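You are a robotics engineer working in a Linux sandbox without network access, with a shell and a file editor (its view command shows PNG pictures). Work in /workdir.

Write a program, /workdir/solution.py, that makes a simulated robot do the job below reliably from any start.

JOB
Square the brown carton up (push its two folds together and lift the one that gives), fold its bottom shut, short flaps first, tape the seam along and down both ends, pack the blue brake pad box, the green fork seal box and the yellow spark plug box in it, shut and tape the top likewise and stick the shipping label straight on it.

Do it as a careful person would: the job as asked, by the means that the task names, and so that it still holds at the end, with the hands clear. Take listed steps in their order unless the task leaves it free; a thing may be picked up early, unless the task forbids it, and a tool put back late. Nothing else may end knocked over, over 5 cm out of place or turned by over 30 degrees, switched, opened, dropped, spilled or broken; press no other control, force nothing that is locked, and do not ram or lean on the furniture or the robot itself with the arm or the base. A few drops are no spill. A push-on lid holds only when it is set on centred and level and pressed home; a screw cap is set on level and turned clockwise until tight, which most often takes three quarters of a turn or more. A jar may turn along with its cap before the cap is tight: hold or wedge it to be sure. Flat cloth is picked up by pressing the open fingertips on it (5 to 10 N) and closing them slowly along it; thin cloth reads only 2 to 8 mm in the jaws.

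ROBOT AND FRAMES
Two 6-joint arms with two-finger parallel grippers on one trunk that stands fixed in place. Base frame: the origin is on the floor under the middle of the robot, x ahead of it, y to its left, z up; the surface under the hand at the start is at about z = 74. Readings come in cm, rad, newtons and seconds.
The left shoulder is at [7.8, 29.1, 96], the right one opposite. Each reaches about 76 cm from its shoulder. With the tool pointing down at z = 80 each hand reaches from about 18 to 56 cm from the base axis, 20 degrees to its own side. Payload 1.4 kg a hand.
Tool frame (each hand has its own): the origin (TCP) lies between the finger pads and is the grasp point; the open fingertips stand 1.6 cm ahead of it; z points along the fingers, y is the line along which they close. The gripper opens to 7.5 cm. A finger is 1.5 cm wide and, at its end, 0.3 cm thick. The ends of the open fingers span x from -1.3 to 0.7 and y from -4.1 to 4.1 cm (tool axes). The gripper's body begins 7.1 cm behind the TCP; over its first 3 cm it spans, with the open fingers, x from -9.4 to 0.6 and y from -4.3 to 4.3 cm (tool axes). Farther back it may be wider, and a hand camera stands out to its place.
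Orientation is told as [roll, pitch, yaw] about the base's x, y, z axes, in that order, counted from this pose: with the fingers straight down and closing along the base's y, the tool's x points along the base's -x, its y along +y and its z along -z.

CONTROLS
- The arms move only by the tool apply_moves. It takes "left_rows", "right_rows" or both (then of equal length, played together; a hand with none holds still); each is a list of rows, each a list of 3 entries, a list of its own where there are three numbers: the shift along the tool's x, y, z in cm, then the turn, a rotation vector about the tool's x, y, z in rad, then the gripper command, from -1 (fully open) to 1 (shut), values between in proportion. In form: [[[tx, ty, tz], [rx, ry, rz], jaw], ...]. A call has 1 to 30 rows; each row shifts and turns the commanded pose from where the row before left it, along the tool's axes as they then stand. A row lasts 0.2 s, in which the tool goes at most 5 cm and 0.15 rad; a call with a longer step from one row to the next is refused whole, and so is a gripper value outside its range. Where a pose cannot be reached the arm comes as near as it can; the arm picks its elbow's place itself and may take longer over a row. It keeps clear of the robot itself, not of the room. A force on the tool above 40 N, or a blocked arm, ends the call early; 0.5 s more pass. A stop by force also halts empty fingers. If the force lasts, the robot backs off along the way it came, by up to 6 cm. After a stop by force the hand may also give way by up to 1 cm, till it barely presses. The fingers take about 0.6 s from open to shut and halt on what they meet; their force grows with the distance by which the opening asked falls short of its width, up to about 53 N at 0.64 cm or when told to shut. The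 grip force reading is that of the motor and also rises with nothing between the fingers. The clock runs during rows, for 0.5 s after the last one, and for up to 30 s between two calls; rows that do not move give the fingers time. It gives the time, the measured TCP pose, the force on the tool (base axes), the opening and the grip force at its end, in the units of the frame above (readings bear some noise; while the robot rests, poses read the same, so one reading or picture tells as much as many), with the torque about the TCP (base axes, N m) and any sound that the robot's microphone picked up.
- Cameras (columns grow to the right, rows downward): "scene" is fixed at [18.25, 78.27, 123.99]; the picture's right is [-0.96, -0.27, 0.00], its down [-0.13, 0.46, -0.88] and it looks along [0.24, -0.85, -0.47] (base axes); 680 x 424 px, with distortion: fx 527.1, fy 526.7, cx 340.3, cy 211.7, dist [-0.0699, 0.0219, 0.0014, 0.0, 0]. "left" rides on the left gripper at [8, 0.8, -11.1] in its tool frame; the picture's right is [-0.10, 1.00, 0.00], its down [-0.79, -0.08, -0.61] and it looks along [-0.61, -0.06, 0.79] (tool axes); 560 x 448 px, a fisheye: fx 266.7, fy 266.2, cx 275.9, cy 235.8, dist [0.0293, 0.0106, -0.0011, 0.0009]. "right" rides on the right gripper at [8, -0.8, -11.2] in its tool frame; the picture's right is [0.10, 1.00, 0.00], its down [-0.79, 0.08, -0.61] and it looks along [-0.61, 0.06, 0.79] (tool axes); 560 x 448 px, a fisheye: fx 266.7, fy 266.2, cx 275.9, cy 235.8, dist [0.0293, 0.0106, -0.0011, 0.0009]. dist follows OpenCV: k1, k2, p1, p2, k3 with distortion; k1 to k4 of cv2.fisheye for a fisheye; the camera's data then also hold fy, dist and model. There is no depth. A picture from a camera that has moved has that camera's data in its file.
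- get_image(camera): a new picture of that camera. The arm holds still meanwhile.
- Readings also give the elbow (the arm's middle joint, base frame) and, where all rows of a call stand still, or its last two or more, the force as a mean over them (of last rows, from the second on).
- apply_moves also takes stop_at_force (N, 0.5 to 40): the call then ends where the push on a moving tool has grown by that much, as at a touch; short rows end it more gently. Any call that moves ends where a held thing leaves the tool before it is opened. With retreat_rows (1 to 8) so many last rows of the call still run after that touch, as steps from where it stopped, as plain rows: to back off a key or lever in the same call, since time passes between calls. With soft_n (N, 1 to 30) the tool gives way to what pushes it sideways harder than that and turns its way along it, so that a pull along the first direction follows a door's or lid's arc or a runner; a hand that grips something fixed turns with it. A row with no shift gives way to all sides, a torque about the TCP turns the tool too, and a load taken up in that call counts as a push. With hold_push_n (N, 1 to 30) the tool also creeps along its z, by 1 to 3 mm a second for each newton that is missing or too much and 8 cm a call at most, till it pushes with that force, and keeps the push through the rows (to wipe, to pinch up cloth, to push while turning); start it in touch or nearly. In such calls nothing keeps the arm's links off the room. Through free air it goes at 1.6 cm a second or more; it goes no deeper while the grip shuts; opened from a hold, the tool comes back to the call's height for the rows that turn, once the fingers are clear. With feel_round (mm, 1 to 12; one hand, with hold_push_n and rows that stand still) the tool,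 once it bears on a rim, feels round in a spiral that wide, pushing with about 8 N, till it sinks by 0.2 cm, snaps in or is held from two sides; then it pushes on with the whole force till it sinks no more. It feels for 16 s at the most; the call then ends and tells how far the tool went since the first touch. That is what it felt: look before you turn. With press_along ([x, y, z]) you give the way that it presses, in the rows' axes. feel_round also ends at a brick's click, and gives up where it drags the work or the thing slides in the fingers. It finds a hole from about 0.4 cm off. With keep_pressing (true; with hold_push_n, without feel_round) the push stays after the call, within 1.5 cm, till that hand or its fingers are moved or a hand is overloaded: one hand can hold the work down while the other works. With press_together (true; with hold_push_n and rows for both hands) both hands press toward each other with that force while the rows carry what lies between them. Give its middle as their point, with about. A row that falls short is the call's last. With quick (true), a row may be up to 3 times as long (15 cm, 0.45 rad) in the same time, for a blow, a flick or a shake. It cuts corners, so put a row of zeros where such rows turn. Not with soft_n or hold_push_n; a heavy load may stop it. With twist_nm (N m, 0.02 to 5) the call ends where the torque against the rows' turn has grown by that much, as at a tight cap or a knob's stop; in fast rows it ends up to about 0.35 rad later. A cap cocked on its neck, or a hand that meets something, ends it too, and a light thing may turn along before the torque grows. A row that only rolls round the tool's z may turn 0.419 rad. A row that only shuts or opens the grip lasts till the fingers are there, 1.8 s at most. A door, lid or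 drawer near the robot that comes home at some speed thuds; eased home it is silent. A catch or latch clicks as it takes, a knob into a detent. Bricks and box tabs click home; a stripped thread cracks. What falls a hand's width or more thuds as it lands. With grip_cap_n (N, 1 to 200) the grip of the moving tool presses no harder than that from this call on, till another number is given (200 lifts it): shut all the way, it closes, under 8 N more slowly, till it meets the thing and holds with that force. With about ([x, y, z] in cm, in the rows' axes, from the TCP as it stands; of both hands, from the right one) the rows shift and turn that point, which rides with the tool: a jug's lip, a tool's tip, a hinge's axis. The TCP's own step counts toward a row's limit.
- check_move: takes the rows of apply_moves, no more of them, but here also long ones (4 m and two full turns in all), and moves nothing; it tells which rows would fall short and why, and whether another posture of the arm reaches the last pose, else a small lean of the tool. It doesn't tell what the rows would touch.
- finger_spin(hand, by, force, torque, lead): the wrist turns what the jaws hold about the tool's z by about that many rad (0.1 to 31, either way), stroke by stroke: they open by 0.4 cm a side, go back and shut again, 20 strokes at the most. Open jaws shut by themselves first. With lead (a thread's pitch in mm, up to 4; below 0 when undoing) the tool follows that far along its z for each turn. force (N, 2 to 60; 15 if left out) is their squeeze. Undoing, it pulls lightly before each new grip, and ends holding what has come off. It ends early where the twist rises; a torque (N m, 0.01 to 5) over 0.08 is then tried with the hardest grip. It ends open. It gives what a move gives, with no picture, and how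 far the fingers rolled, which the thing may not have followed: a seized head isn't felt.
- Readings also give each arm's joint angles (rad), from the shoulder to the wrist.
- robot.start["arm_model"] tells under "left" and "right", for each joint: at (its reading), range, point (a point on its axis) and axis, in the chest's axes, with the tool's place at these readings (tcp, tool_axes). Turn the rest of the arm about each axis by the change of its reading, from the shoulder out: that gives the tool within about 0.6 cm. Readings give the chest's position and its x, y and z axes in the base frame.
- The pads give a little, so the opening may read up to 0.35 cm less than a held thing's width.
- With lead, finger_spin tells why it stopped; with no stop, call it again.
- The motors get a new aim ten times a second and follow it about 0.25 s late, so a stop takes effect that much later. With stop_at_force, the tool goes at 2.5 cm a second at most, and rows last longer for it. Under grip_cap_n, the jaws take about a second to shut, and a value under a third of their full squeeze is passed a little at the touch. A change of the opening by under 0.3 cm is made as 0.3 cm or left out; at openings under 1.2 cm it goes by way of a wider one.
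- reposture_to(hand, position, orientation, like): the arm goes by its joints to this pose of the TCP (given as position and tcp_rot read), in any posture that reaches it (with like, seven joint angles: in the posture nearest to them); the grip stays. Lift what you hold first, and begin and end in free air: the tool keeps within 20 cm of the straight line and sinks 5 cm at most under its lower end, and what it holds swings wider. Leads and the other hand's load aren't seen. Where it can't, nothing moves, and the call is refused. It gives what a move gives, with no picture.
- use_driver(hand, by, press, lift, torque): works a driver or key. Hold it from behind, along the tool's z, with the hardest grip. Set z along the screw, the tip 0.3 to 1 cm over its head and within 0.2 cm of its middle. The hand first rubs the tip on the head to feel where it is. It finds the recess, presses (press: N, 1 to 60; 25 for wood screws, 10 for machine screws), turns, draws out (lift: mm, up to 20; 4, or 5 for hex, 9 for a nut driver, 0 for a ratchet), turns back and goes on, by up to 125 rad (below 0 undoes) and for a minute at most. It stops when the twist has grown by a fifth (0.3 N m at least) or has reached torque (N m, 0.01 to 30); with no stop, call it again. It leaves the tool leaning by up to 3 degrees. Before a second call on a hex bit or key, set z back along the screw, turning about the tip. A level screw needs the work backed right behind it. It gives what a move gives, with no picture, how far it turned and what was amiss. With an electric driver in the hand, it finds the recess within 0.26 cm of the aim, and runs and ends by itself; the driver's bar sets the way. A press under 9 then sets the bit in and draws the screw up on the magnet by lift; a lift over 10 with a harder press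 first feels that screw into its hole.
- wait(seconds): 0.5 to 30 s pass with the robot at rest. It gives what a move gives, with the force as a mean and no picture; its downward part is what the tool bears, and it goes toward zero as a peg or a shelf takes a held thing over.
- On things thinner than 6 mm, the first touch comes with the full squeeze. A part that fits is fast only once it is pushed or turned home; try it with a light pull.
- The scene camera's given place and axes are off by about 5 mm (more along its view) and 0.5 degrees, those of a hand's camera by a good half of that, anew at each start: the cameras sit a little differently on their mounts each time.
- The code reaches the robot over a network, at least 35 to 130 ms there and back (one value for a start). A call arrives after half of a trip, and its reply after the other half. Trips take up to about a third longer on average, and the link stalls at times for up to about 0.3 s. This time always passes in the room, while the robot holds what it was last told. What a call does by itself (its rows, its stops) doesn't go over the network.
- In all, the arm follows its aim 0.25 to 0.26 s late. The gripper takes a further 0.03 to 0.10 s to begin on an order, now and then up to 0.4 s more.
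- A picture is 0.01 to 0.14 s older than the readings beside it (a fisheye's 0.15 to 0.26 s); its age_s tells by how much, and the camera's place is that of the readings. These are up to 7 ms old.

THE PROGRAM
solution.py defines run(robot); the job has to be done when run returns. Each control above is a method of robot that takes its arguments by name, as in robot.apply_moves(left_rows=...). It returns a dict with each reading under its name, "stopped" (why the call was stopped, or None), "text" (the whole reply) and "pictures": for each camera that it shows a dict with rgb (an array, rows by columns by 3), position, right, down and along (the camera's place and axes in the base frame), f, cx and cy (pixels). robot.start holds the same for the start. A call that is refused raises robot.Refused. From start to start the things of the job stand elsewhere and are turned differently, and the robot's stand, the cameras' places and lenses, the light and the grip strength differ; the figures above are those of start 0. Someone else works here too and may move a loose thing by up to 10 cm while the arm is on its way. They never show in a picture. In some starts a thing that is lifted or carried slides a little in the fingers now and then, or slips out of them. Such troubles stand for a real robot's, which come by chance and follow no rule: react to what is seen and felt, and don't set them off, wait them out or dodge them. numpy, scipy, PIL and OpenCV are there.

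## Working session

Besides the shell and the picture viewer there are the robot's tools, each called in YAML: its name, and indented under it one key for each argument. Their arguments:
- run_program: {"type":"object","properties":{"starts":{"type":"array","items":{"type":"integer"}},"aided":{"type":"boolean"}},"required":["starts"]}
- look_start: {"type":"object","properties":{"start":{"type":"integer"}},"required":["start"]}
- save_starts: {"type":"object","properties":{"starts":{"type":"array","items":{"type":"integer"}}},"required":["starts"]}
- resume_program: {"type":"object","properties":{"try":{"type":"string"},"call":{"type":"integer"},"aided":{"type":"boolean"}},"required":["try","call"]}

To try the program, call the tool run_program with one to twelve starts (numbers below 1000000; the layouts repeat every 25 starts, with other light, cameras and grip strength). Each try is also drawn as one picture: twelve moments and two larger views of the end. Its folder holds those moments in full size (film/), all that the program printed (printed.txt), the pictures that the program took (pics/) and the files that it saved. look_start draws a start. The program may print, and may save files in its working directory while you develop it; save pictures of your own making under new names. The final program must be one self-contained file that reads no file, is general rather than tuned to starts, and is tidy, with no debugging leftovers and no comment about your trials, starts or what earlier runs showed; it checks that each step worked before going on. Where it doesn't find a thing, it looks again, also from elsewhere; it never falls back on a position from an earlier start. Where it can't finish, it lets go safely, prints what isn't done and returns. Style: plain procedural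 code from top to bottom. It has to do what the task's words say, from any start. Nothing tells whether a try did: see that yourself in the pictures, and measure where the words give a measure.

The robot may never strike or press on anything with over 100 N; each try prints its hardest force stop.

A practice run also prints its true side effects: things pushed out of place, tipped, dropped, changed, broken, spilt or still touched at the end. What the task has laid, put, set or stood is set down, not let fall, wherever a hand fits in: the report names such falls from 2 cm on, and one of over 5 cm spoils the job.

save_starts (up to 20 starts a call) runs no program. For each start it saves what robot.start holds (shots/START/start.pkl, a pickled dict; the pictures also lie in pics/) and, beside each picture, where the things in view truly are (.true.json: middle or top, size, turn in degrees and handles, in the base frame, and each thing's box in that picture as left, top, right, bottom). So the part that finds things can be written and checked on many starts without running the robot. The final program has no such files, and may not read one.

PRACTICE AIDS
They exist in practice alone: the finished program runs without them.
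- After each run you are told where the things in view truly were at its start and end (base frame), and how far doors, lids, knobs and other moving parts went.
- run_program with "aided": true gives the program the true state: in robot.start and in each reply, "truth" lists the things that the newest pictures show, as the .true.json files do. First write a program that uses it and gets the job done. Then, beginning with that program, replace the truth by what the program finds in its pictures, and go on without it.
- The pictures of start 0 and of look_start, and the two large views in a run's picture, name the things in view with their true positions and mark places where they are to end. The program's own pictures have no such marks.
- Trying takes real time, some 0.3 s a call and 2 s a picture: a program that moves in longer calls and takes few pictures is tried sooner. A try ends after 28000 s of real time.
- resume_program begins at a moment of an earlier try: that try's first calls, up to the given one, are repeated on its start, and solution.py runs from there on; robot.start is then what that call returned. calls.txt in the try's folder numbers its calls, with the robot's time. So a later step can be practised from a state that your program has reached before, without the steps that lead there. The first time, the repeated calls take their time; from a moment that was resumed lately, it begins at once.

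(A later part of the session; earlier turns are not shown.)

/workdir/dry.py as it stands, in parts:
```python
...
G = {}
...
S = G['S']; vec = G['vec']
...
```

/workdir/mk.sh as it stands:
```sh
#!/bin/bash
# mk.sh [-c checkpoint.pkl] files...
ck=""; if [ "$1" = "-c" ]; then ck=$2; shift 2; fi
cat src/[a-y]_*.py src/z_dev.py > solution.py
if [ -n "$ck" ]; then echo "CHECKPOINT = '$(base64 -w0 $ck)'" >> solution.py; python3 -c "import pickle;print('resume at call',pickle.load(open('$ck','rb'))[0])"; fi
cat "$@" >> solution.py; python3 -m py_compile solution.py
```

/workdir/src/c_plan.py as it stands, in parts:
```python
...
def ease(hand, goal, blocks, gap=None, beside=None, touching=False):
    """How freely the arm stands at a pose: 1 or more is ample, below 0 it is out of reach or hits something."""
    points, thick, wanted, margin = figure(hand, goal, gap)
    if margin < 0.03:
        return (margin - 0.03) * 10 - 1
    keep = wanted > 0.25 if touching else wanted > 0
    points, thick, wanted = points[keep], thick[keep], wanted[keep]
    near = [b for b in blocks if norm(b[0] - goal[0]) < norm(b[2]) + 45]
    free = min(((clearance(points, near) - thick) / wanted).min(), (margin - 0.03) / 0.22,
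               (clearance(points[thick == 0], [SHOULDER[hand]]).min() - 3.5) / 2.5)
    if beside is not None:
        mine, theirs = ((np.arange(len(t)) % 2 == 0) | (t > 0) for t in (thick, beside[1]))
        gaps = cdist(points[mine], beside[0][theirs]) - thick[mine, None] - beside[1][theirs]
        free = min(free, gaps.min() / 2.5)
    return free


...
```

```bash
cd /workdir; cat src/e_carton.py src/f_flaps.py
```

```text
# ---------------------------------------------------------------- squaring the carton and turning it over

FAR, LEFT, NEAR, RIGHT = range(4)
STAND = (np.zeros(3), np.column_stack([EZ, EY, -EX]))
TOP = 5.3
STRAIGHT, SHUT = (0, 0, 0, 0), (90, 90, 90, 90)


def world(goal):
    """A pose given from the carton's middle, with z up and y toward its left end, in the robot's frame."""
    G = rot(EZ, heading(S.place[1][:, 1]) - 90)
    return S.place[0] + G @ goal[0], G @ goal[1]


def way(*direction):
    return world((np.zeros(3), np.eye(3)))[1] @ vec(*direction)


def square_up():
    """Push the two folds together, lift the right one as it gives, and bend the walls on past square so that they stay so."""
    survey(squares=range(2, 136, 12))
    if 74 < S.shape[0] < 106:
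        return
    start = max(2.0, S.shape[0])
    lean = lambda: WIDE * vec(0, -cos(S.shape[0]), sin(S.shape[0]))
    base = lambda: (S.place[0] - S.place[1] @ lean() / 2 - BOARD * EZ, S.place[1])
    on = lambda point, R, tip: at(within(base(), *point), base()[1] @ R, tip)
    fixed = surroundings("carton", "table")

    def left_pose(x, y=11.2, up=0.0):
        R = tool(0, x[0], 0, -30)
        low = (TIP + (0.8, 0.3, 0), TIP + (-0.8, 0.3, 0), TIP + (0.8, -0.3, 0))
        return on((-2.5, y, up - min((R @ (p - low[2]))[2] for p in low)), R, low[2])

    def right_pose(x, angle, out=0.0, up=0.0):
        return on((-2.5, -11.1 - out - WIDE * cos(angle), 0.45 + up + WIDE * sin(angle)), tool(0, x[0], 0, 30), vec(0.6, 0.95, 1.6))

    def nest(angle, r=15.2, slid=0.0):
        R = rot(EX, min(50, 90 - angle / 2)) @ tool(0, 28)
        return on((-1, -11 - slid - r * cos(angle), 0.5 + r * sin(angle)), R, vec(0, 0, 1.6 - 1.5 / math.tan(rad(angle / 2))))

    xl = decide("hold the left fold", lambda x: (ease("left", left_pose(x, 12, up), fixed, 0, touching=True) for up in (0, 5)), (15,), (15,))
    xr = decide("lift the right fold", lambda x: (ease("right", right_pose(x, a), fixed, 1.3, touching=True) for a in (2, 62)), (8,), (10,))
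    over = lambda slid: corners(*panels(lying(*within(base(), 0, -slid, 0)[:2], heading(base()[1][:, 0]), 135), 135)[3:6])
    room = lambda slid: clearance(filled([over(slid)[8 * k:8 * k + 8] for k in range(3)], 1.5), fixed).min()
    slid = next((d for d in range(0, 13, 2) if room(d) > 2.5), 12)
    make_room("left", left_pose(xl, 12, 5))
    approach("left", left_pose(xl, 12, 4), 0)
    approach("right", right_pose(xr, start, 1, 4), 1.3)
    confirm()
    move(v=1, left=left_pose(xl, 12, 1.5), right=right_pose(xr, start, 1, 1.5))
    settle(*HANDS)
    down = 2.5 * (start < 5)
    pushes = lambda left, right: dict(left=base()[1] @ left, right=base()[1] @ right)
    move(v=0.4, left=left_pose(xl, 12), right=right_pose(xr, start, 0.9), push=pushes((0, 0, -4), (0, 0, -down)))
    move(v=0.3, left=left_pose(xl), right=right_pose(xr, start), push=pushes((0, -5, -4), (0, 5, -down))); th('in')
    if start < 8:
        move(n=4, left=left_pose(xl), right=right_pose(xr, start + 0.8), push=pushes((0, -14, -5), (0, 14, 0.4))); th('F')
        move(n=5, left=left_pose(xl), right=right_pose(xr, 8), push=pushes((0, -20, -5), (0, 20, 0.6))); th('a8')
    before = max(8, start)
    for angle, force in ((18, 18), (32, 13), (48, 9), (62, 6)):
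        if angle > before:
            f = force * unit(vec(0, LONG + WIDE * cos(angle), -WIDE * sin(angle))) - 0.5 * EZ
            play(dict(left=[left_pose(xl)], right=[right_pose(xr, a) for a in np.linspace(before, angle, 7)[1:]]), pushes((0, -f[1], -5), f)); th('a%d' % angle)
            before = angle
            if miss("right") @ base()[1][:, 1] > 3.5 or abs(miss("left")[1]) > 2.5:
                raise Trouble("a finger slipped off the carton's fold")
    move(n=8, right=nest(68), gap=dict(right=3), push=dict(right=base()[1] @ (0, 2, -3))); th('nest')
    move(n=4, left=left_pose(xl, 11.0, 1.8), right=nest(72), push=pushes((0, -2, 0), (0, 0, -4))); th('up')
    if slid:
        play(dict(left=[left_pose(xl, 11.0 - d, 1.8) for d in np.linspace(0, slid, slid + 3)], right=[nest(72, slid=d) for d in np.linspace(0, slid, slid + 3)]),
             pushes((0, -4.5, 0), (0, 0.5, -4))); th('slid')

    def sweep(a, b, force):
        f = force * vec(0, cos(b), -sin(b)) + 1.5 * vec(0, sin(b), cos(b))
        play(dict(right=[nest(t, slid=slid) for t in np.linspace(a, b, int((b - a) / 3) + 2)[1:]]), dict(right=base()[1] @ f)); th('a%d' % b, ['right'])

    sweep(72, 78, 8)
    move(n=3, left=left_pose(xl, 14 - slid, 5), push=dict(left=np.zeros(3)))
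    S.room["carton"] = panels(lying(*within(base(), 0, -slid, 0)[:2], heading(base()[1][:, 0]), 90), 90)
    travel("left", PARK["left"])
    sweep(78, 95, 8)
    sweep(95, 118, 7)
    angle = 118
    while angle < 138 and where("right", vec(0, 0, 1.0))[2] > TABLE + 11.6:
        sweep(angle, angle + 4, 6)
        angle += 4
    rest(8); th('held')
    play(dict(right=[nest(t, 15.2 + 0.06 * (angle - t), slid) for t in np.linspace(angle, 80, 18)]), dict(right=np.zeros(3)))
    move(v=2, right=nest(80, 24, slid)); th('free')
    note_carton(lying(*within(base(), 0, -slid, 0)[:2], heading(base()[1][:, 0]), 86), (86, STRAIGHT, STRAIGHT))
    survey(squares=range(2, 136, 12))
    if not 74 < S.shape[0] < 106:
        raise Trouble("the carton does not stay square")


def work_place(flat):
    """x, y and heading of the carton where both arms can work on it, clear of the tray and the feeder."""
    x, things = max(46, flat[0] - 5), [b for name in ("tray", "feeder") for b in S.room.get(name, [])] or ROBOT
    room = lambda y: clearance(filled([corners((vec(x, y, TABLE), rot(EZ, 125), vec(11.4, 9, 1)))], 1.5), things).min()
    return x, next((y for y in range(-23, -36, -1) if room(y) > 2.5), -36), 125


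def tipped(place, shape, x, y, yaw):
    """The carton's pose at x, y after a quarter turn about its length, away from the robot."""
    along = place[1][:, 1]
    return resting((vec(x, y, 0), rot(EZ, yaw - heading(along)) @ rot(along, 90) @ place[1]), shape)


def shift_carton(end, force=8.0):
    """Clamp the carton's end walls between the hands and take it to another pose.
    It is clamped over its middle as it is to stand, so that its own weight turns it the same way as the hands do."""
    shape, up = S.shape, end[1].T @ EZ
    blocks = panels((np.zeros(3), np.eye(3)), *shape)
    middle = np.average([c for c, _, _ in blocks], axis=0, weights=[s[0] * s[1] for _, _, s in blocks])
    pivot = np.clip(middle + up * 5, -vec(3.6, 0, 5), vec(3.6, 0, 5)) * (1, 0, 1)
    turns = abs(S.place[1][2] @ up) < 0.7

    def stages():
        return [S.place] + [shifted(resting(between(S.place, end, t), shape), EZ) for t in np.linspace(0, 1, 21)] + [end]

    places, share = stages(), np.r_[0, np.linspace(0, 1, 21), 1]
    normal = lambda hand, k: places[k][1][:, 1] * side_of(hand)

    def pose_at(hand, x, k, off=0.0):
        s, n = side_of(hand), normal(hand, k)
        R = tool(heading(s * n) - 90, x[0] + (x[1] - x[0]) * share[k], x[2], -s * x[3])
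        return fingertips(within(places[k], *pivot) + n * (LONG / 2 + BOARD + off - pivot[2] / math.tan(rad(shape[0])) * s), n, R, OPEN)

    routes, fixed = {}, surroundings("carton")
    for hand in HANDS:
        def judge(x):
            yield (x[0] - x[1]) / 60 if turns else 2 - abs(x[0] - x[1]) / 8
            for k, off in ((-1, 3), (0, 3), (-1, 0), (0, 0), (11, 0), (5, 0), (17, 0)):
                yield ease(hand, pose_at(hand, x, k, off), fixed + panels(places[k], *shape), OPEN, touching=True)
        routes[hand] = functools.partial(pose_at, hand, decide("clamp the carton", judge, (70, -10, 0, 25) if turns else (35, 35, 0, 25), (15, 20, 15, 10)))
    squeeze = lambda k, f: {h: -f * normal(h, k) + 0.5 * EZ * (k not in (0, -1)) for h in HANDS}
    make_room("left", routes["left"](0, 3))
    for hand in HANDS:
        approach(hand, routes[hand](0, 3), OPEN, foremost(normal(hand, 0), routes[hand](0)[1], OPEN))
    confirm()
    places = stages()
    move(v=1, **{h: routes[h](0, 0.6) for h in HANDS})
    settle(*HANDS)
    move(v=0.3, n=4, **{h: routes[h](0) for h in HANDS}, push=squeeze(0, force)); th('clamp')
    play({h: line(routes[h](0), routes[h](1), 2) + [routes[h](k) for k in range(2, 12)] for h in HANDS}, squeeze(11, force)); th('half')
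    note_carton(end, shape)
    play({h: [routes[h](k) for k in range(12, 22)] for h in HANDS}, squeeze(-2, force)); th('turned')
    move(v=0.3, **{h: routes[h](-1) for h in HANDS}, push=squeeze(-1, force)); th('down')
    move(n=4, **{h: routes[h](-1, 0.4) for h in HANDS}, push=squeeze(-1, 0))
    move(v=1, **{h: routes[h](-1, 3) for h in HANDS}); th('free')


def tip_over(work, wanted):
    """Give the carton a quarter turn, which leaves its x pointing as wanted: up (1), down (-1) or level (0)."""
    if abs(S.place[1][2, 0] - wanted) > 0.5:
        before = S.place
        try:
            survey()
            shift_carton(tipped(S.place, S.shape, *work))
            survey()
        except Trouble:
            let_go()
            if S.place is not before and abs(S.place[1][2, 0] - wanted) < 0.5:
                note_carton(resting((S.place[0], rot(S.place[1][:, 1], -90) @ S.place[1]), S.shape), S.shape)
            raise


def stand_up(work):
    """Turn the lying carton onto the end that points away from the robot; from then on its x points up."""
    attempt(tip_over, work, -1)
    note_carton((S.place[0], S.place[1] @ rot(EY, 180)), (180 - S.shape[0], S.shape[2], S.shape[1]))


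# ---------------------------------------------------------------- folding the flaps

def hinge(flap):
    """The middle of an upper flap's hinge, and the direction into the carton there."""
    c, A, s = panels(STAND, *S.shape)[3 * flap]
    return c + s[0] * EZ, A[:, 2]


def carton_with(angles):
    return panels(S.place, *with_flaps(S.shape, angles))


def note_flaps(angles):
    note_carton(S.place, with_flaps(S.shape, angles))


def hold_carton(hand):
    """Pinch the upright near flap from above, toward the hand's own end. Gives the pose to leave by."""
    along = side_of(hand) * EY
    blocks = surroundings("carton") + [b for i, b in enumerate(S.room["carton"]) if i != 3 * NEAR + 2]
    pose_at = lambda x, up=0.0: world((hinge(NEAR)[0] + (FLAP - 1.5 + up) * EZ + x[1] * along, tool(-90, x[0])))

    def judge(x):
        yield (9.5 - x[1]) / 2
        yield (x[1] - 4) / 2
        for up in (0, 4):
            yield ease(hand, pose_at(x, up), blocks, 3.0, touching=True)

    x = decide("hold the carton", judge, (30 * side_of(hand), 7), (25, 2))
    make_room(hand, pose_at(x), pose_at(x, 4))
    approach(hand, pose_at(x, 4), 3.0)
    confirm()
    move(v=1, **{hand: pose_at(x)})
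    settle(hand)
    if not shut(hand, 25, 0.12, 0.8):
        raise Trouble("the near flap is not between the fingers")
    th('pinch')
    return pose_at(x, 4)


def release(hand, leave):
    stay(hand, gap={hand: 3.0})
    move(v=1, **{hand: leave})


def crimp(flap, limit, held):
    """With the right hand astride a short flap's hinge, take the flap down into the carton and pinch it toward its wall,
    so that it springs back to about level. While the carton is held, the flap is first pushed over from upright."""
    left = np.sign(hinge(flap)[1][1])
    gap = lambda angle: np.interp(angle, (90, 123, 135, 152), (7.2, 6.4, 3.8, 2.1))

    def pose_at(x, angle, up=0.0):
        middle, inward = hinge(flap)
        r = np.interp(angle, (50, 90, 123, 135, 152), (6, 5.2, 5.7, 4.5, 3.6))
        tip = middle + r * sin(angle) * inward + (r * cos(angle) + up) * EZ - x[2] * EX
        return world(at(tip, tool(heading(left * inward) - 90, x[0], 0, left * x[1]), TIP + left * gap(angle) / 2 * EY))

    fixed, beside = surroundings("carton"), mate("right") if held else None

    def judge(x):
        yield (22 - x[1]) / 5
        yield 5.5 - abs(x[2])
        for angle, up in ((limit, 0), (123, 0), (90, 5)) + ((-15, 0), (45, 0)) * held:
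            yield ease("right", pose_at(x, angle, up), fixed + carton_with({flap: max(angle, 0)}), gap(angle), beside, True)

    x = decide("fold a short flap", judge, (5, 12, 3), (10, 6, 2))
    if not held:
        make_room("right", pose_at(x, 90), pose_at(x, 90, 5))
    approach("right", pose_at(x, -15) if held else pose_at(x, 90, 5), gap(0), TIP + left * 3 * EY)
    if held:
        for a, b in ((-15, 30), (30, 60), (60, 90)):
            push = 3.5 * (way(*hinge(flap)[1]) * cos(b) - EZ * sin(b))
            play(dict(right=[pose_at(x, t) for t in np.linspace(a, b, 9)[1:]]), dict(right=push)); th('a%d' % b)
    else:
        confirm()
        move(v=0.6, right=pose_at(x, 90), push=dict(right=-2.3 * EZ)); th('a90')
    for angle in (123, 135, limit):
        if norm(miss("right")) > 2.2:
            raise Trouble("a short flap does not give")
        move(v=0.6, n=4, right=pose_at(x, angle), gap=dict(right=gap(angle)), push=dict(right=-2.3 * EZ)); th('k%d' % angle)
    rest(10)
    move(n=5, right=pose_at(x, 123), gap=dict(right=gap(123)), push=dict(right=np.zeros(3)))
    move(v=1, right=pose_at(x, 90, 6), gap=dict(right=gap(90))); th('free')
    note_flaps({flap: 92})


def fold_right_flap(limit):
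    survey()
    leave = hold_carton("left")
    crimp(RIGHT, limit, True)
    release("left", leave)


def push_left_flap(limit=128):
    """The left hand pushes the left flap well over, so that it stays low enough to be crimped."""
    survey()
    leave = hold_carton("right")

    def face(angle, aside):
        middle, inward = hinge(LEFT)
        out = EZ * sin(angle) - inward * cos(angle)
        r = np.interp(angle, (30, 70, 120), (6.0, 6.5, 5.5))
        return world((middle + r * (inward * sin(angle) + EZ * cos(angle)) + out * BOARD / 2 - aside * EX, np.eye(3)))[0], way(*out)

    pose_at = lambda hand, x, angle: fingertips(*face(angle, np.interp(angle, (70, 110), (3.5, np.clip(x[3], -2, 2)))), leaning(x))
    fixed = surroundings("carton")
    route = plan("fold a short flap", pose_at, (limit, 100, 70, 30, -18), lambda a: fixed + carton_with({LEFT: max(a, 0)}),
                 {"left": outward("left", S.place[0], 35, 0)}, (20, 20, 35, 2), 0)
    approach("left", route("left", -18), 0)
    for a, b in ((-18, 40), (40, 90), (90, limit)):
        play(dict(left=[route("left", t) for t in np.linspace(a, b, 13)[1:]]), dict(left=-3.5 * face(b, 0)[1])); th('a%d' % b)
        if norm(miss("left")) > 3:
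            raise Trouble("a short flap does not give")
    rest(10)
    play(dict(left=[route("left", t) for t in np.linspace(limit, 45, 14)[1:]]), dict(left=np.zeros(3))); th('free')
    note_flaps({LEFT: 75})
    travel("left", PARK["left"])
    release("right", leave)


def crimp_left_flap(limit):
    survey()
    crimp(LEFT, limit, False)


def crease(flap, limit=84):
    """Pinch a long flap's left end and turn it about its hinge, bearing down on the carton meanwhile."""
    survey(loose=(FAR, NEAR))
    start = S.shape[2][flap]
    if start > 36:
        return

    def pose_at(x, angle, back=0.0):
        middle, inward = hinge(flap)
        return world(swung(at(middle + x[1] * EY + x[2] * EZ, tool(-90, x[0]), back * EZ), middle, np.cross(EZ, inward), angle))

    fixed, blocks = surroundings("carton"), S.room["carton"]

    def judge(x):
        yield (10.3 - x[1]) * 2
        yield (6.2 - x[2]) * 2
        yield (x[2] - 4) * 2
        for angle, back in ((limit, 0), (60, 0), (start, 4.5), (start, 0), (40, 0), (50, 4.5)):
            near = fixed + [blocks[3 * (2 - flap) + 2]] + (blocks[::3] if angle < 70 else [])
            yield 2 * ease("left", pose_at(x, angle, back), near, 3.0 if back else 0.3, touching=True)

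    x = decide("crease a long flap", judge, (75, 9.3, 5.5), (12, 0.7, 0.5), -0.6)
    make_room("left", pose_at(x, start), pose_at(x, limit))
    approach("left", pose_at(x, start, 4.5), 3.5)
    confirm()
    move(v=1, left=pose_at(x, start))
    settle("left")
    if not shut("left", 200, 0.1, 0.8):
        raise Trouble("a long flap is not between the fingers")
    p, R = S.aim["left"]
    S.push["left"] = (np.zeros(3), R.T @ (world((hinge(flap)[0] + x[1] * EY, R))[0] - p))
    stay("left", push=dict(left=-6 * EZ)); th('pinch', ['left'])
    for a, b in itertools.pairwise(np.linspace(start, limit, 4)):
        play(dict(left=[pose_at(x, t) for t in np.linspace(a, b, 8)[1:]])); th('a%d' % b, ['left'])
    rest(8)
    play(dict(left=[pose_at(x, t) for t in np.linspace(limit, 52, 8)[1:]]), dict(left=np.zeros(3)))
    stay("left", gap=dict(left=2.5))
    move(v=1, left=pose_at(x, 52, 4.5)); th('free', ['left'])
    note_flaps({flap: 48})
    survey(loose=(FAR, NEAR))
    if S.shape[2][flap] < 36:
        raise Trouble("a long flap has sprung back")


def fold_flaps(limit):
    attempt(fold_right_flap, limit)
    attempt(push_left_flap)
    attempt(crimp_left_flap, limit)
    attempt(crease, NEAR)
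    attempt(crease, FAR)
```

```bash
cd /workdir; cat src/g_tape.py src/h_pack.py src/y_run.py src/z_dev.py dev/p1.py dry.py
```

```text
# ---------------------------------------------------------------- the tape gun

# Two grips on the handle: the one that suits the gun as it is found, and the reverse one that suits the taping.
NEAR_GRIP, WORK_GRIP = (vec(-19.5, 3.2, 0), tool(0, 20)), (vec(-19.5, 3.2, 0), tool(180, -20))
ROLLER, GUN_HIGH = 1.15, TABLE + 2.9
END = LONG / 2 + BOARD + ROLLER


def gripping(gun, grip, up=0.0):
    return within(gun, *grip[0]) + up * EZ, gun[1] @ grip[1]


def in_tool(grip, points):
    return (points - grip[0]) @ grip[1]


def note_gun(x):
    S.spot["gun"], S.room["gun"] = x, carried(upright(*x, GUN_HIGH), GUN)


def seek_gun(x, y):
    """Look for the gun round a place, from elsewhere if need be."""
    S.room.pop("gun", None)
    for turned, reach in ((0, 15), (30, 20), (-20, 24)):
        zone = corners(block((x - reach, x + reach), (y - 0.8 * reach, y + 0.8 * reach), (GUN_HIGH, GUN_HIGH)))
        found = find_gun([watch("right", zone, turned, 25, 2 * reach)], around(x, y, reach + 18))
        if found is not None:
            return note_gun(found)
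    raise Trouble("the tape gun was not found")


def take_gun(grip):
    if S.thing["right"]:
        return
    seek_gun(*within(upright(*S.spot["gun"], 0), -14, 5, 0)[:2])
    approach("right", gripping(upright(*S.spot["gun"], GUN_HIGH), grip, 6), OPEN)
    cam = look("right"); keep(cam, 'gun%d' % S.robot.n)
    x, share = refine([cam], [hued(cam, RED, 17)], GUN_RED, S.spot["gun"], GUN_HIGH)
    log("gun again", x - S.spot["gun"], share)
    if share < 0.35:
        raise Trouble("the tape gun has moved")
    gun = upright(*x, GUN_HIGH)
    move(v=1, right=gripping(gun, grip))
    settle("right")
    if not shut("right", 200, 1.5, 2.8):
        raise Trouble("the tape gun's handle is not between the fingers")
    del S.room["gun"]
    carry("right", "gun", in_tool(grip, filled([corners(b) for b in GUN], 2.0)), (4.5, in_tool(grip, vec(-13, 4.5, 0))))
    S.push["right"] = (np.zeros(3), in_tool(grip, np.zeros(3)))
    move(v=1, right=gripping(gun, grip, 3)); th('gun', ['right'])
    keep(look("right"), 'held%d' % S.robot.n)


def put_gun(x, grip):
    gun = upright(*x, GUN_HIGH)
    travel("right", gripping(gun, grip, 3))
    settle("right")
    S.push["right"] = (np.zeros(3), S.load["right"][1])
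    move(v=0.5, right=gripping(gun, grip), push=dict(right=-5 * EZ)); th('put', ['right'])
    carry("right", None)
    S.push["right"] = (np.zeros(3), TIP)
    stay("right", n=5, gap=dict(right=OPEN))
    move(v=2, right=gripping(gun, grip, 6))
    note_gun(x)


def move_gun(x):
    """Take the gun in the near grip and set it down at x, y and heading."""
    take_gun(NEAR_GRIP)
    put_gun(x, NEAR_GRIP)
    seek_gun(*within(upright(*x, 0), -14, 5, 0)[:2])
    if norm(S.spot["gun"][:2] - x[:2]) > 3 or abs(wrap(S.spot["gun"][2] - x[2])) > 8:
        raise Trouble("the tape gun does not lie where it was put")


def gun_rest(flat, work):
    """A place for the gun out of the carton's way, where it can be taken in either grip."""
    base, blocks = lying(*flat, 2), surroundings("gun", "carton", "table")
    busy = [(within(base, 0, -18, 0), base[1], vec(14, 8, 9)), (vec(*work[:2], TABLE), rot(EZ, work[2]), vec(19, 13, 9))]
    points = filled([corners(b) for b in GUN], 3.0)

    def spot(x):
        return vec(*within(upright(*x, 0), *-NEAR_GRIP[0])[:2], x[2])

    def judge(x):
        gun = upright(*spot(x), GUN_HIGH)
        feet = gun[0] + corners(*GUN[:2]) @ gun[1].T
        yield min(feet[:, 0].min() - (flat[0] - 15), feet[:, 1].min() - (flat[1] - 63)) / 2
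        yield clearance(gun[0] + points @ gun[1].T, busy + blocks).min() / 4
        for grip, up in itertools.product((NEAR_GRIP, WORK_GRIP), (0, 6)):
            yield ease("right", gripping(gun, grip, up), blocks, OPEN)

    return spot(decide("set the gun down", judge, (flat[0] - 11, flat[1] - 50, 30), (5, 5, 15)))


# ---------------------------------------------------------------- taping

def taping(along, high, lean):
    """The tool's pose with the roller's axis this far along the seam and this high over the carton's top."""
    u, v = -EZ * cos(lean) - EY * sin(lean), EZ * sin(lean) - EY * cos(lean)
    return world(gripping((along * EY + (TOP + high) * EZ, np.column_stack([u, v, np.cross(u, v)])), WORK_GRIP))


def roll(along, high, lean, force=(0, 0, 0), v=0.5):
    """Move the roller, going over to a force; gives the sounds of the tape."""
    move(v=v, n=3, right=taping(along, high, lean), push=dict(right=way(*force)))
    G = world((np.zeros(3), np.eye(3)))[1]
    log('roll', along, high, lean, G.T @ miss("right"), np.round(G.T @ S.last['right_contact_force']), truth().get('brown carton', {}).get('centre'))


def press_shut(force=18):
    """Press both long flaps down with the left hand astride the seam."""
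    pose_at = lambda x, high: world(at(vec(0, 5, TOP + high), tool(-90, x[0]), TIP))
    blocks = surroundings("carton") + carton_with({FAR: 90, NEAR: 90})
    x = decide("press the flaps shut", lambda x: (ease("left", pose_at(x, high), blocks, OPEN, touching=True) for high in (0, 7)), (30,), (10,))
    approach("left", pose_at(x, 7), OPEN)
    confirm()
    move(v=1, left=pose_at(x, 3.8))
    move(v=0.4, left=pose_at(x, 1.5), gap=dict(left=6), push=dict(left=-0.7 * force * EZ)); th('p2', ['left'])
    move(v=0.4, left=pose_at(x, 0), gap=dict(left=4.5), push=dict(left=-force * EZ)); th('p3', ['left'])
    if miss("left")[2] > 1.2:
        raise Trouble("the long flaps do not shut")
    note_flaps({FAR: 90, NEAR: 90})
    confirm(3.0)


def steady(lean):
    """Bear on the top beyond the seam with the left hand, leaving the left end free for the gun."""
    pose_at = lambda x, high: fingertips(world((vec(x[3], x[4], TOP + high), np.eye(3)))[0], EZ, leaning(x))
    gun = [figure("right", taping(*a)) for a in ((END, -5.5, lean), (END, ROLLER + 0.6, lean), (10.3, ROLLER, lean))]
    blocks = surroundings()

    def judge(x):
        yield (6.8 - x[3]) / 1.5
        yield (9 - x[4]) / 2
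        for beside in gun:
            yield ease("left", pose_at(x, 0), blocks, 0, beside, True)
        yield ease("left", pose_at(x, 4), blocks, 0, gun[2], True)

    x = decide("steady the carton", judge, (*outward("left", S.place[0], 45, spins=(0,))[0], 4.5, 4), (20, 20, 60, 1, 3))
    return functools.partial(pose_at, x)


def tape(lean=45, down=5.8):
    """Run the gun's roller up the right end, along the seam and down the left end, and pull away to part the tape."""
    survey(loose=(FAR, NEAR))
    take_gun(WORK_GRIP)
    approach("right", taping(-END - 4, -down, 0), point=in_tool(WORK_GRIP, np.zeros(3)))
    press_shut()
    holder = steady(lean)
    roll(-END - 1, -down, 0)
    settle("right")
    roll(-END, -down, 0, (0, 5, 0))
    roll(-END, -1.2, 0, (0, 5, 0))
    roll(-END - 0.5, -1.2, 0)
    roll(-END - 0.5, ROLLER + 0.6, 0)
    roll(-10.3, ROLLER + 0.6, 0)
    settle("right")
    roll(-10.3, ROLLER, 0, (0, 0, -5.5))
    roll(-3, ROLLER, 0, (0, 0, -5.5))
    stay("left", push=dict(left=np.zeros(3)))
    move(v=1, left=shifted(S.aim["left"], way(0, 4, 4))); th('let go')
    travel("left", PARK["left"])
    roll(10.3, ROLLER, lean, (0, 0, -5.5)); th('top')
    checkpoint('top')
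    approach("left", holder(4), 0)
    move(v=0.5, left=holder(0), push=dict(left=-13 * EZ)); th('steady')
    roll(10.3, ROLLER + 0.6, lean)
    roll(END + 0.6, ROLLER + 0.6, lean)
    roll(END + 0.6, -1.0, lean)
    settle("right")
    roll(END, -1.0, lean, (0, -5, 0))
    roll(END, -down, lean, (0, -5, 0))
    roll(END + 1.5, -down, lean)
    roll(END + 11, -down + 3, lean, v=1); th('cut')
    move(v=1, left=holder(4), push=dict(left=np.zeros(3)))
    travel("left", PARK["left"])


# ---------------------------------------------------------------- packing

def note_label(x):
    S.spot["label"], S.room["feeder"] = x, carried(upright(*x, 0), [block((-3.5, 8.6), (-6, 6), (TABLE, LABEL_HIGH))])


def note_box(name, x, floor):
    size = BOXES[name][1]
    S.spot[name], S.room[name] = x, [(*upright(*x, floor + size[2] / 2), size / 2)]


def seek_supplies(x, y):
    """Find the tray, the boxes and the label's feeder round a place."""
    for turned, far in ((0, 32), (-25, 38), (20, 40)):
        cams = [watch("left", corners(block((x - 16, x + 20), (y - 16, y + 16), (TABLE, TABLE + 4))), turned, 20, far)]
        tray, label = find_tray(cams, around(x, y, 30)), find_label(cams, around(x + 12, y, 26))
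        boxes = {name: find_box(cams, name, around(x - 4, y, 26)) for name in BOXES}
        if tray is not None and label is not None and all(box is not None for box in boxes.values()):
            S.room["tray"] = [tray]
            for name, box in boxes.items():
                note_box(name, box, TRAY_FLOOR)
            return note_label(label)
    raise Trouble("the tray, the boxes and the label were not all found")


# ---------------------------------------------------------------- the job

def get_ready():
    """Calibrate, find the things, and lay the gun out of the way. Gives the gun's first place and the carton's place for work."""
    flat = calibrate()
    x, y = flat[:2]
    note_carton(lying(*flat, 2), (2, STRAIGHT, STRAIGHT))
    S.room["table"] = [block((x - 20, 120), (-130, 80), (60, TABLE))]
    S.room["leaflet"] = [block((x + 23, 120), (y - 35, y + 30), (TABLE, TABLE + 24))]
    S.room["unseen"] = [block((x - 20, 120), (-130, 80), (TABLE, TABLE + 8))]
    attempt(seek_supplies, x - 2, y + 30)
    attempt(seek_gun, x + 3, y - 39)
    del S.room["unseen"]
    return flat, S.spot["gun"], work_place(flat)


# ---- development helpers
import pickle, base64
np.set_printoptions(precision=2, suppress=True, linewidth=190)


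def log(*a):
    with open('log.txt', 'a') as f:
        print(*a, file=f)


class Counter:
    def __init__(s, robot, n=0):
        s.r, s.n, s.start, s.Refused = robot, n, robot.start, robot.Refused
    def __getattr__(s, k):
        f = getattr(s.r, k)
        def g(*a, **kw):
            s.n += 1
            return f(*a, **kw)
        return g


def log_reply():
    t = [l for l in S.last['text'].split('\n') if not re.match(r'(left_|right_|time|chest|truth|left joints allow|right joints allow)', l) and l.strip()]
    t = [l for l in t if not l.startswith('stops so far')]
    if t or S.last['stopped']:
        log('   !!', getattr(S.robot, 'n', ''), S.last['stopped'] or '', ' | '.join(t)[:420])


def truth(reply=None):
    return {t["name"].replace('brown carton ', ''): t for t in (reply or S.last).get("truth", [])}


def th(tag, hands=HANDS, point=TIP):
    T = truth()
    c = T.get('brown carton') or dict(centre=0, yaw=0, tilt=0)
    ab = lambda k: ''.join(w[0] for w in k.split())[:2]
    log(f'{tag:7s}#{getattr(S.robot, "n", "")}', c['centre'], c['yaw'], c['tilt'], ' '.join(f"{ab(k)}={t['now']:.0f}" for k, t in sorted(T.items(), key=lambda k: k[0].split()[::-1]) if 'now' in t and abs(t['now']) > 0.6 and k not in ('back wall',) and not (k == 'right wall' and 'left wall' in T)),
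        *[f"{h[0].upper()}{where(h, point).round(1)} e{(where(h, point) - S.aim[h][0] - S.aim[h][1] @ point).round(1)} F{np.round(S.last[h + '_contact_force']).astype(int)} g{opening(h):.1f}" for h in hands])
    return (T.get('left wall') or T.get('right wall') or {}).get('now')


def checkpoint(name, **extra):
    st = {k: v for k, v in vars(S).items() if not k.startswith('__') and k not in ('robot', 'last')}
    pickle.dump((S.robot.n, st, extra), open(f'ck_{name}.pkl', 'wb'))
    log('checkpoint', name, 'call', S.robot.n)


def restore(robot):
    n, st, extra = pickle.loads(base64.b64decode(CHECKPOINT))
    for k, v in st.items():
        setattr(S, k, v)
    S.robot, S.last = Counter(robot, n), robot.start
    return extra


def shot(name, tag):
    cam = look(name)
    pickle.dump({k: v for k, v in cam.items() if k not in ('tint',)} | {'free': cam['free'].astype(np.uint8), 'hand': {h: pose(h) for h in HANDS}, 'white': S.white.get(name), 'truth': truth()}, open(f'p_{tag}.pkl', 'wb'))
    cv2.imwrite(f'p_{tag}.png', cam['rgb'][:, :, ::-1])
    return cam


def keep(cam, tag):
    pickle.dump({k: v for k, v in cam.items() if k not in ('tint',)} | {'free': cam['free'].astype(np.uint8), 'hand': {h: pose(h) for h in HANDS}, 'white': S.white.get(cam['name']), 'truth': truth(), 'cal': dict(S.cal)}, open(f'p_{tag}.pkl', 'wb'))
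    cv2.imwrite(f'p_{tag}.png', cam['rgb'][:, :, ::-1])


def dev_carton(place, shape):
    T = truth(); B = panels(place, *shape)
    walls = np.array([t['centre'] for k, t in T.items() if re.fullmatch(r'\w+ wall|brown carton', k)])
    if not len(walls): return ()
    mine = np.array([b[0] for b in B[::3]]); d = cdist(walls, mine)
    return 'err', (mine[d.argmin(1)] - walls).mean(0), 'spread %.2f' % np.std(mine[d.argmin(1)] - walls, axis=0).max(), 'sq', (T.get('left wall') or T.get('right wall') or {}).get('now')

def run(robot):
    begin(Counter(robot))
    flat, home, work = get_ready()
    rest_at = gun_rest(flat, work); log('work', work, 'home', home, 'rest', rest_at)
    attempt(move_gun, rest_at)
    X = dict(flat=flat, home=home, work=work, rest_at=rest_at)
    checkpoint('ready', **X)
    attempt(square_up, tries=2)
    checkpoint('square', **X)
    stand_up(work)
    checkpoint('stand', **X)
    fold_flaps(152)
    checkpoint('folded', **X)
    tape()
    put_gun(rest_at, WORK_GRIP)
    checkpoint('taped', **X)
"""dry.py [start]: run solution.py on an ideal kinematic stand-in, to catch typos and reach errors"""
import re, time, sys, pickle, json, runpy, os, base64, numpy as np, traceback
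from scipy.spatial.transform import Rotation
DIR = os.environ.get('DRY', '/tmp/dry'); os.makedirs(DIR, exist_ok=True)
G = {}
exec(compile(open('/workdir/solution.py').read(), '/workdir/solution.py', 'exec'), G)
class Robot:
    class Refused(Exception): pass
    def __init__(s, k):
        s.start = pickle.load(open(f'/workdir/shots/{k % 25}/start.pkl', 'rb'))
        T = {}
        for c in ('scene', 'left', 'right'):
            for t in json.load(open(f'/workdir/shots/{k % 25}/pics/000_{c}.true.json'))['things']: T[t['name']] = t
        s.start['truth'] = list(T.values())
        s.r = {k: v for k, v in s.start.items() if k != 'pictures'}
        s.P = {h: G['reading'](h, s.r) for h in ('left', 'right')}
        s.P0 = dict(s.P)
        if 'CHECKPOINT' in G:
            s.P = dict(pickle.loads(base64.b64decode(G['CHECKPOINT']))[1]['cmd'])
            for h in s.P: s.put(h); s.start.update(s.r)
        s.n = 0
    def put(s, h):
        p, R = s.P[h]
        s.r[h + '_position'], s.r[h + '_tcp_rot'] = p, Rotation.from_matrix(R @ G['DOWN']).as_euler('xyz')
    def apply_moves(s, left_rows=None, right_rows=None, **k):
        s.n += 1
        for h, rows in (('left', left_rows), ('right', right_rows)):
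            if rows is None: continue
            assert 1 <= len(rows) <= 30
            p, R = s.P[h]
            for t, w, j in rows:
                assert np.linalg.norm(t) <= 5 and np.linalg.norm(w) <= 0.15 and -1 <= j <= 1, (t, w, j)
                p, R = p + R @ np.array(t), R @ Rotation.from_rotvec(w).as_matrix()
            s.P[h] = p, R; s.put(h)
            if not (j > 0.999 and S.thing.get(h)): s.r[h + '_finger_gap'] = (1 - j) * 3.75
        s.r['time'] += 0.5 + 0.2 * len(left_rows or right_rows)
        s.r['text'] = ''
        return dict(s.r)
    def wait(s, seconds): return dict(s.r)
    def get_image(s, camera):
        return dict(pictures={camera: s.start['pictures'][camera]})
S = G['S']; vec = G['vec']
def fake_calibrate():
    for h in ('left', 'right'): G['learn_eye'](G['develop'](h, S.last['pictures'][h]))
    G['swing'](**G['PARK']); T = G['truth'](); c = T.get('brown carton') or T['left top flap']
    return np.array([*c['centre'][:2], 0.0]) - (0 if 'size' in c else np.array([8.5, 3.5, 0]))
G['calibrate'] = fake_calibrate
def named(n): return [t for k, t in G['truth']().items() if k.startswith(n)][0]
def f_box(cams, n, *a, **k): return S.spot[n] if n in S.spot else vec(*named(n)['centre'][:2], named(n)['yaw'] % 180)
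def f_tray(*a): y = named('yellow'); return vec(*y['centre'][:2], 74.7), G['rot'](G['EZ'], y['yaw'] + 89), vec(12, 8, 0.7)
def f_gun(cams, z): return S.spot['gun'] if 'gun' in S.spot else vec(S.place[0][0] + 17, S.place[0][1] + 7.5 - 44, -8)
G.update(find_box=f_box, find_tray=f_tray, find_gun=f_gun, find_label=lambda *a: vec(*named('shipping')['centre'][:2], named('shipping')['yaw'] + 90),
         find_carton=lambda cams, place, shape, *a: (place, shape, 1.0), refine=lambda cams, f, b, x, *a, **k: (x, 1.0), keep=lambda *a: 0, hued=lambda *a: 0,
         look=lambda n: None, th=lambda *a: 0, shut=lambda h, f, a, b: G['stay'](h, gap={h: 0}) or S.last.update({h + '_finger_gap': (a + b) / 2}) or S.robot.r.r.update({h + '_finger_gap': (a + b) / 2}) or True)
if os.path.exists('/workdir/dry_more.py'): exec(open('/workdir/dry_more.py').read())
_pose = G['pose']
G['pose'] = lambda h: G['S'].aim.get(h) or _pose(h)
os.chdir(DIR)
for k in (sys.argv[1:] or ['0']):
    if os.path.exists('log.txt'): os.remove('log.txt')
    r = Robot(int(k)); [d.clear() for d in (S.aim, S.room, S.spot)]; t0 = time.time()
    try:
        G['run'](r); print(k, 'dry ok', r.n, 'calls', round(r.r['time']), 's', 'cpu %.0f' % (time.time() - t0), 'LOW:', [l.strip() for l in open('log.txt') if l.startswith('TROUBLE') or l.startswith('decide') and float(l.split()[-1]) < 0.45 or l.startswith('plan') and float(re.search(r' (-?[.\d]+) ', l).group(1)) < 0.45])
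    except Exception as e:
        tb = traceback.extract_tb(e.__traceback__)
        print(k, 'FAIL', repr(e), [(t.lineno, t.line[:130]) for t in (tb[1:3] + tb[-1:])])
        os.system('grep -A3 REACH log.txt | cut -c1-250')
```

```bash
cd /workdir; cat lay2.py; python3 lay2.py; ./mk.sh dev/p1.py; OMP_NUM_THREADS=1 python3 dry.py 1; cat /tmp/dry/log.txt; cat L.py
```

```text
import json,numpy as np,pickle
def things(k):
    T={}
    for c in ('scene','left','right'):
        for t in json.load(open(f'/workdir/shots/{k}/pics/000_{c}.true.json'))['things']: T[t['name']]=t
    return T
if __name__=='__main__':
    names=set()
    for k in range(25):
        T=things(k); names|=set(T)
        c=T.get('brown carton'); 
        f=lambda n:('%5.1f %5.1f %4d'%(*T[n]['centre'][:2],T[n]['yaw']) if n in T else ' '*16)
        g=[n for n in T if 'gun' in n]
        print('%2d'%k,f('brown carton'),'|',f(g[0]) if g else ' '*16,'|',f('orange spares tray'),'|',f('shipping label'),'|',f('carton leaflet'),'|',f('blue brake pad box'),f('green fork seal box'),f('yellow spark plug box'))
    print([n for n in names if 'carton ' not in n])
 0  43.0  -7.0  -90 |                  |  38.8  21.5  -80 |  54.8  21.4  -84 |                  |  37.5  28.9   10  39.8  14.1    9  39.2  21.6   11
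 1  48.0 -12.0  -90 |                  |                  |  59.9  13.0  -90 |                  |  46.6  25.2   -9  43.9  10.5  -10  45.8  17.7   -8
 2  52.4 -21.5  -89 |                  |  46.6   4.3  -81 |  63.3  -2.6  -87 |                  |  45.4  11.7    9  47.5  -3.1    8  47.0   4.3   11
 3  53.0 -15.5  -90 |                  |  48.6  14.6   94 |  64.0  10.8 -106 |                  |  49.1   7.1 -176  48.4  22.0 -177  48.2  14.6 -175
 4  53.0 -22.0  -90 |                  |  46.8  11.4  177 |  64.4  -3.4  -88 |                  |  54.3  11.0  -93  39.4  12.0  -94  46.8  11.0  -91
 5                  |                  |  37.4   3.3  -95 |  54.1  -2.1 -100 |                  |  38.1  10.8   -5  36.4  -4.0   -6  37.8   3.3   -4
 6  53.0 -27.0  -90 |                  |                  |  63.3  -4.3  -91 |                  |  49.1   8.9  -16  44.8  -5.4  -17  47.4   1.6  -14
 7  53.0 -17.0  -90 |                  |  46.4  19.1  -84 |  63.1   6.1 -107 |                  |  45.7  26.5    6  46.9  11.7    5  46.8  19.1    7
 8  47.2 -21.6  -90 |                  |  40.9   8.9  101 |  57.1   6.7  -79 |                  |  42.3   1.6 -169  39.8  16.3 -170  40.5   8.8 -168
 9  48.0 -12.0  -90 |                  |  42.1  15.5  -87 |  58.4  17.4  -93 |                  |  41.7  22.9    3  42.2   8.1    2  42.5  15.5    4
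10  47.6 -22.4  -90 |                  |  40.7   5.2  -87 |  58.3   1.6  -75 |                  |  40.3  12.7    3  40.8  -2.2    2  41.1   5.3    4
11  43.0 -22.0  -90 |                  |                  |  52.9   3.3 -112 |                  |  34.9  12.7    5  35.9  -2.1    4  35.9   5.3    6
12  48.0  -7.0  -90 |                  |                  |  55.1  20.9  -91 |                  |  42.0  28.5    0  41.7  13.6   -1  42.4  21.0    1
13  48.0 -17.0  -90 |                  |                  |  58.4  10.0  -92 |                  |  43.3  20.0   -3  42.2   5.1   -4  43.3  12.5   -2
14  52.3 -20.9  -93 |                  |  50.0  13.6  -97 |  65.0   8.0  -86 |                  |  51.0  21.0   -7  48.8   6.3   -8  50.4  13.5   -6
15                  |                  |  45.9  17.0  -98 |  62.2  11.2 -109 |                  |  47.0  24.5   -8  44.6   9.7   -9  46.3  17.0   -7
16  47.7 -10.6  -92 |                  |                  |  59.9  14.9  -90 |                  |  39.5  24.0   -2  38.8   9.1   -3  39.7  16.5    0
17  48.0 -27.0  -90 |                  |  42.6  11.2 -180 |  57.9  -7.0  -89 |                  |  50.1  11.2  -90  35.2  11.5  -91  42.6  10.8  -89
18  48.0  -7.0  -90 |                  |  40.9  22.2  -90 |  58.4  14.0 -103 |                  |  40.9  29.7    0  40.6  14.8   -1  41.3  22.2    1
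19  47.2 -20.9  -91 |                  |                  |  58.6   1.4  -78 |                  |  44.1   4.5 -174  42.8  19.4 -175  42.9  11.9 -172
20  48.0 -12.0  -90 |                  |  40.5  23.3   92 |  56.3  10.3  -92 |                  |  40.8  15.8 -178  40.5  30.7 -179  40.1  23.3 -177
21  52.8 -16.2  -89 |                  |                  |  65.0   7.5  -90 |                  |  39.2  14.4   93  54.1  14.8   92  46.7  15.1   94
22  48.0 -17.0  -90 |                  |  42.0  16.2  114 |  59.6  12.7  -91 |                  |  45.0   9.4 -156  39.2  23.1 -157  41.6  16.0 -155
23  48.0  -7.0  -90 |                  |  43.5  23.7   80 |  59.8  17.1  -87 |                  |  42.2  16.3  170  45.1  31.0  169  43.1  23.8  171
24  43.0 -12.0  -90 |                  |  34.8  13.7  -86 |  54.3  16.4  -62 |                  |  34.2  21.2    4  35.0   6.3    3  35.2  13.7    5
['label feeder', 'green fork seal box', 'yellow spark plug box', 'blue brake pad box', 'orange spares tray', 'shipping label', 'brown carton']
1 FAIL Trouble('the left hand finds no free way') [(1833, 'stand_up(work)'), (1349, 'attempt(tip_over, work, -1)'), (589, 'raise Trouble(f"the {hand} hand finds no free way")')]
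== seek_supplies 46.0 18.0
== seek_gun 51.0 -51.0
decide set the gun down [ 36.68 -63.61  27.18] 1.0
work (46, -23, 125) home [ 65. -56.  -8.] rest [ 55.49 -57.55  27.18]
== move_gun
gun again [0. 0. 0.] 1.0
checkpoint ready call 17
== square_up
decide hold the left fold [15.] 1.0
decide lift the right fold [8.] 1.0
checkpoint square call 49
== tip_over
decide clamp the carton [ 62.49 -10.41   0.2   29.28] 1.0
decide clamp the carton [63.43 44.8  -3.9  20.99] 0.31
TROUBLE the left hand finds no free way
== tip_over
decide clamp the carton [ 65.92 -10.36  -1.21  25.15] 1.0
decide clamp the carton [ 54.87  44.18 -19.62  19.66] 0.18
TROUBLE the left hand finds no free way
== tip_over
decide clamp the carton [ 65.92 -10.36  -1.21  25.15] 1.0
decide clamp the carton [ 54.87  44.18 -19.62  19.66] 0.18
TROUBLE the left hand finds no free way
== tip_over
decide clamp the carton [ 65.92 -10.36  -1.21  25.15] 1.0
decide clamp the carton [ 54.87  44.18 -19.62  19.66] 0.18
TROUBLE the left hand finds no free way
import glob, json
for _f in sorted(glob.glob('/workdir/src/*.py')): exec(compile(open(_f).read(), _f, 'exec'))
def log(*a): print(*a)
def load(f):
    c=pickle.load(open(f,'rb')); rgb=c['rgb'].astype(np.float32)
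    c['tint']=np.log((rgb[...,[0,2]]+10)/(rgb[...,[1]]+10))-c['white']; c['free']=c['free'].astype(np.float32); return c
def draw(c,blocks,col=(0,255,0),im=None,k=2):
    if im is None: im=cv2.resize(c['rgb'][:,:,::-1],None,fx=k,fy=k,interpolation=cv2.INTER_CUBIC)
    P,T=edge_points(blocks,edge_samples(blocks,0.4))
    i,px,n=outline(c,blocks,P,T)
    for p in px: cv2.circle(im,tuple(np.round((p+0.5)*k-0.5).astype(int)),1,col,-1)
    return im
```

View /workdir/start0/pics/000_scene.png

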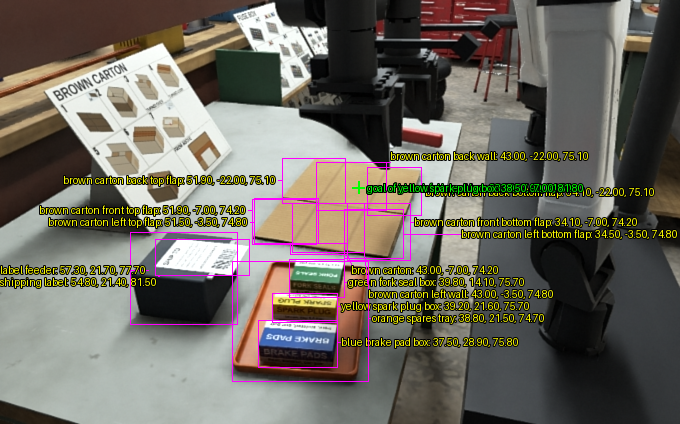

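```bash
cd /workdir; cat > /tmp/dbg.py <<'EOF'
_travel = G['travel']
def travel(hand, goal, gap=None):
    try:
        return _travel(hand, goal, gap)
    except G['Trouble']:
        np = G['np']
        for nm, g in (('from', S.aim[hand]), ('to', goal)):
            print(hand, nm, g[0], G['solve'](hand, g)[0], 'ease', G['ease'](hand, g, G['surroundings'](), gap, G['mate'](hand)), 'robot', G['ease'](hand, g, G['ROBOT'], gap), 'mate', G['ease'](hand, g, G['ROBOT'], gap, G['mate'](hand)),
                  {k: round(G['ease'](hand, g, b, gap), 2) for k, b in S.room.items()})
        print('other', S.aim[G['other'](hand)][0])
        raise
G['travel'] = travel
EOF
cp /tmp/dbg.py dry_more.py; OMP_NUM_THREADS=1 python3 dry.py 1 | head -8
```

```text
left from [35.05 -7.89 89.66] [0.73 0.48 1.74 0.45 1.29 1.47] ease 1.5 robot 1.5 mate 1.5 {'carton': np.float64(2.56), 'table': np.float64(2.56), 'leaflet': np.float64(2.56), 'tray': np.float64(2.56), 'blue': np.float64(2.56), 'green': np.float64(2.56), 'yellow': np.float64(2.56), 'feeder': np.float64(2.56), 'gun': np.float64(2.56)}
1 FAIL ValueError('not enough values to unpack (expected 3, got 0)') [(1833, 'stand_up(work)'), (1349, 'attempt(tip_over, work, -1)'), (97, 'c, A, s = (np.array(part) for part in zip(*blocks))')]
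```

```bash
cd /workdir; sed -i 's/near = \[b for b in blocks if norm(b\[0\] - goal\[0\]) < norm(b\[2\]) + 45\]/near = [b for b in blocks if norm(b[0] - goal[0]) < norm(b[2]) + 45] or ROBOT/' src/c_plan.py; ./mk.sh dev/p1.py;  OMP_NUM_THREADS=1 python3 dry.py 1 | head -3
```

```text
left from [35.05 -7.89 89.66] [0.73 0.48 1.74 0.45 1.29 1.47] ease 1.5 robot 1.5 mate 1.5 {'carton': np.float64(2.56), 'table': np.float64(2.56), 'leaflet': np.float64(2.56), 'tray': np.float64(2.56), 'blue': np.float64(2.56), 'green': np.float64(2.56), 'yellow': np.float64(2.56), 'feeder': np.float64(2.56), 'gun': np.float64(2.56)}
left to [ 39.15 -16.19 105.37] [ 0.95  0.83  0.5   1.06  1.55 -0.13] ease 0.0676776889072741 robot 0.0676776889072741 mate 0.0676776889072741 {'carton': 0.07, 'table': 0.07, 'leaflet': 0.07, 'tray': 0.07, 'blue': 0.07, 'green': 0.07, 'yellow': 0.07, 'feeder': 0.07, 'gun': 0.07}
other [ 56.57 -38.42  90.08]
```

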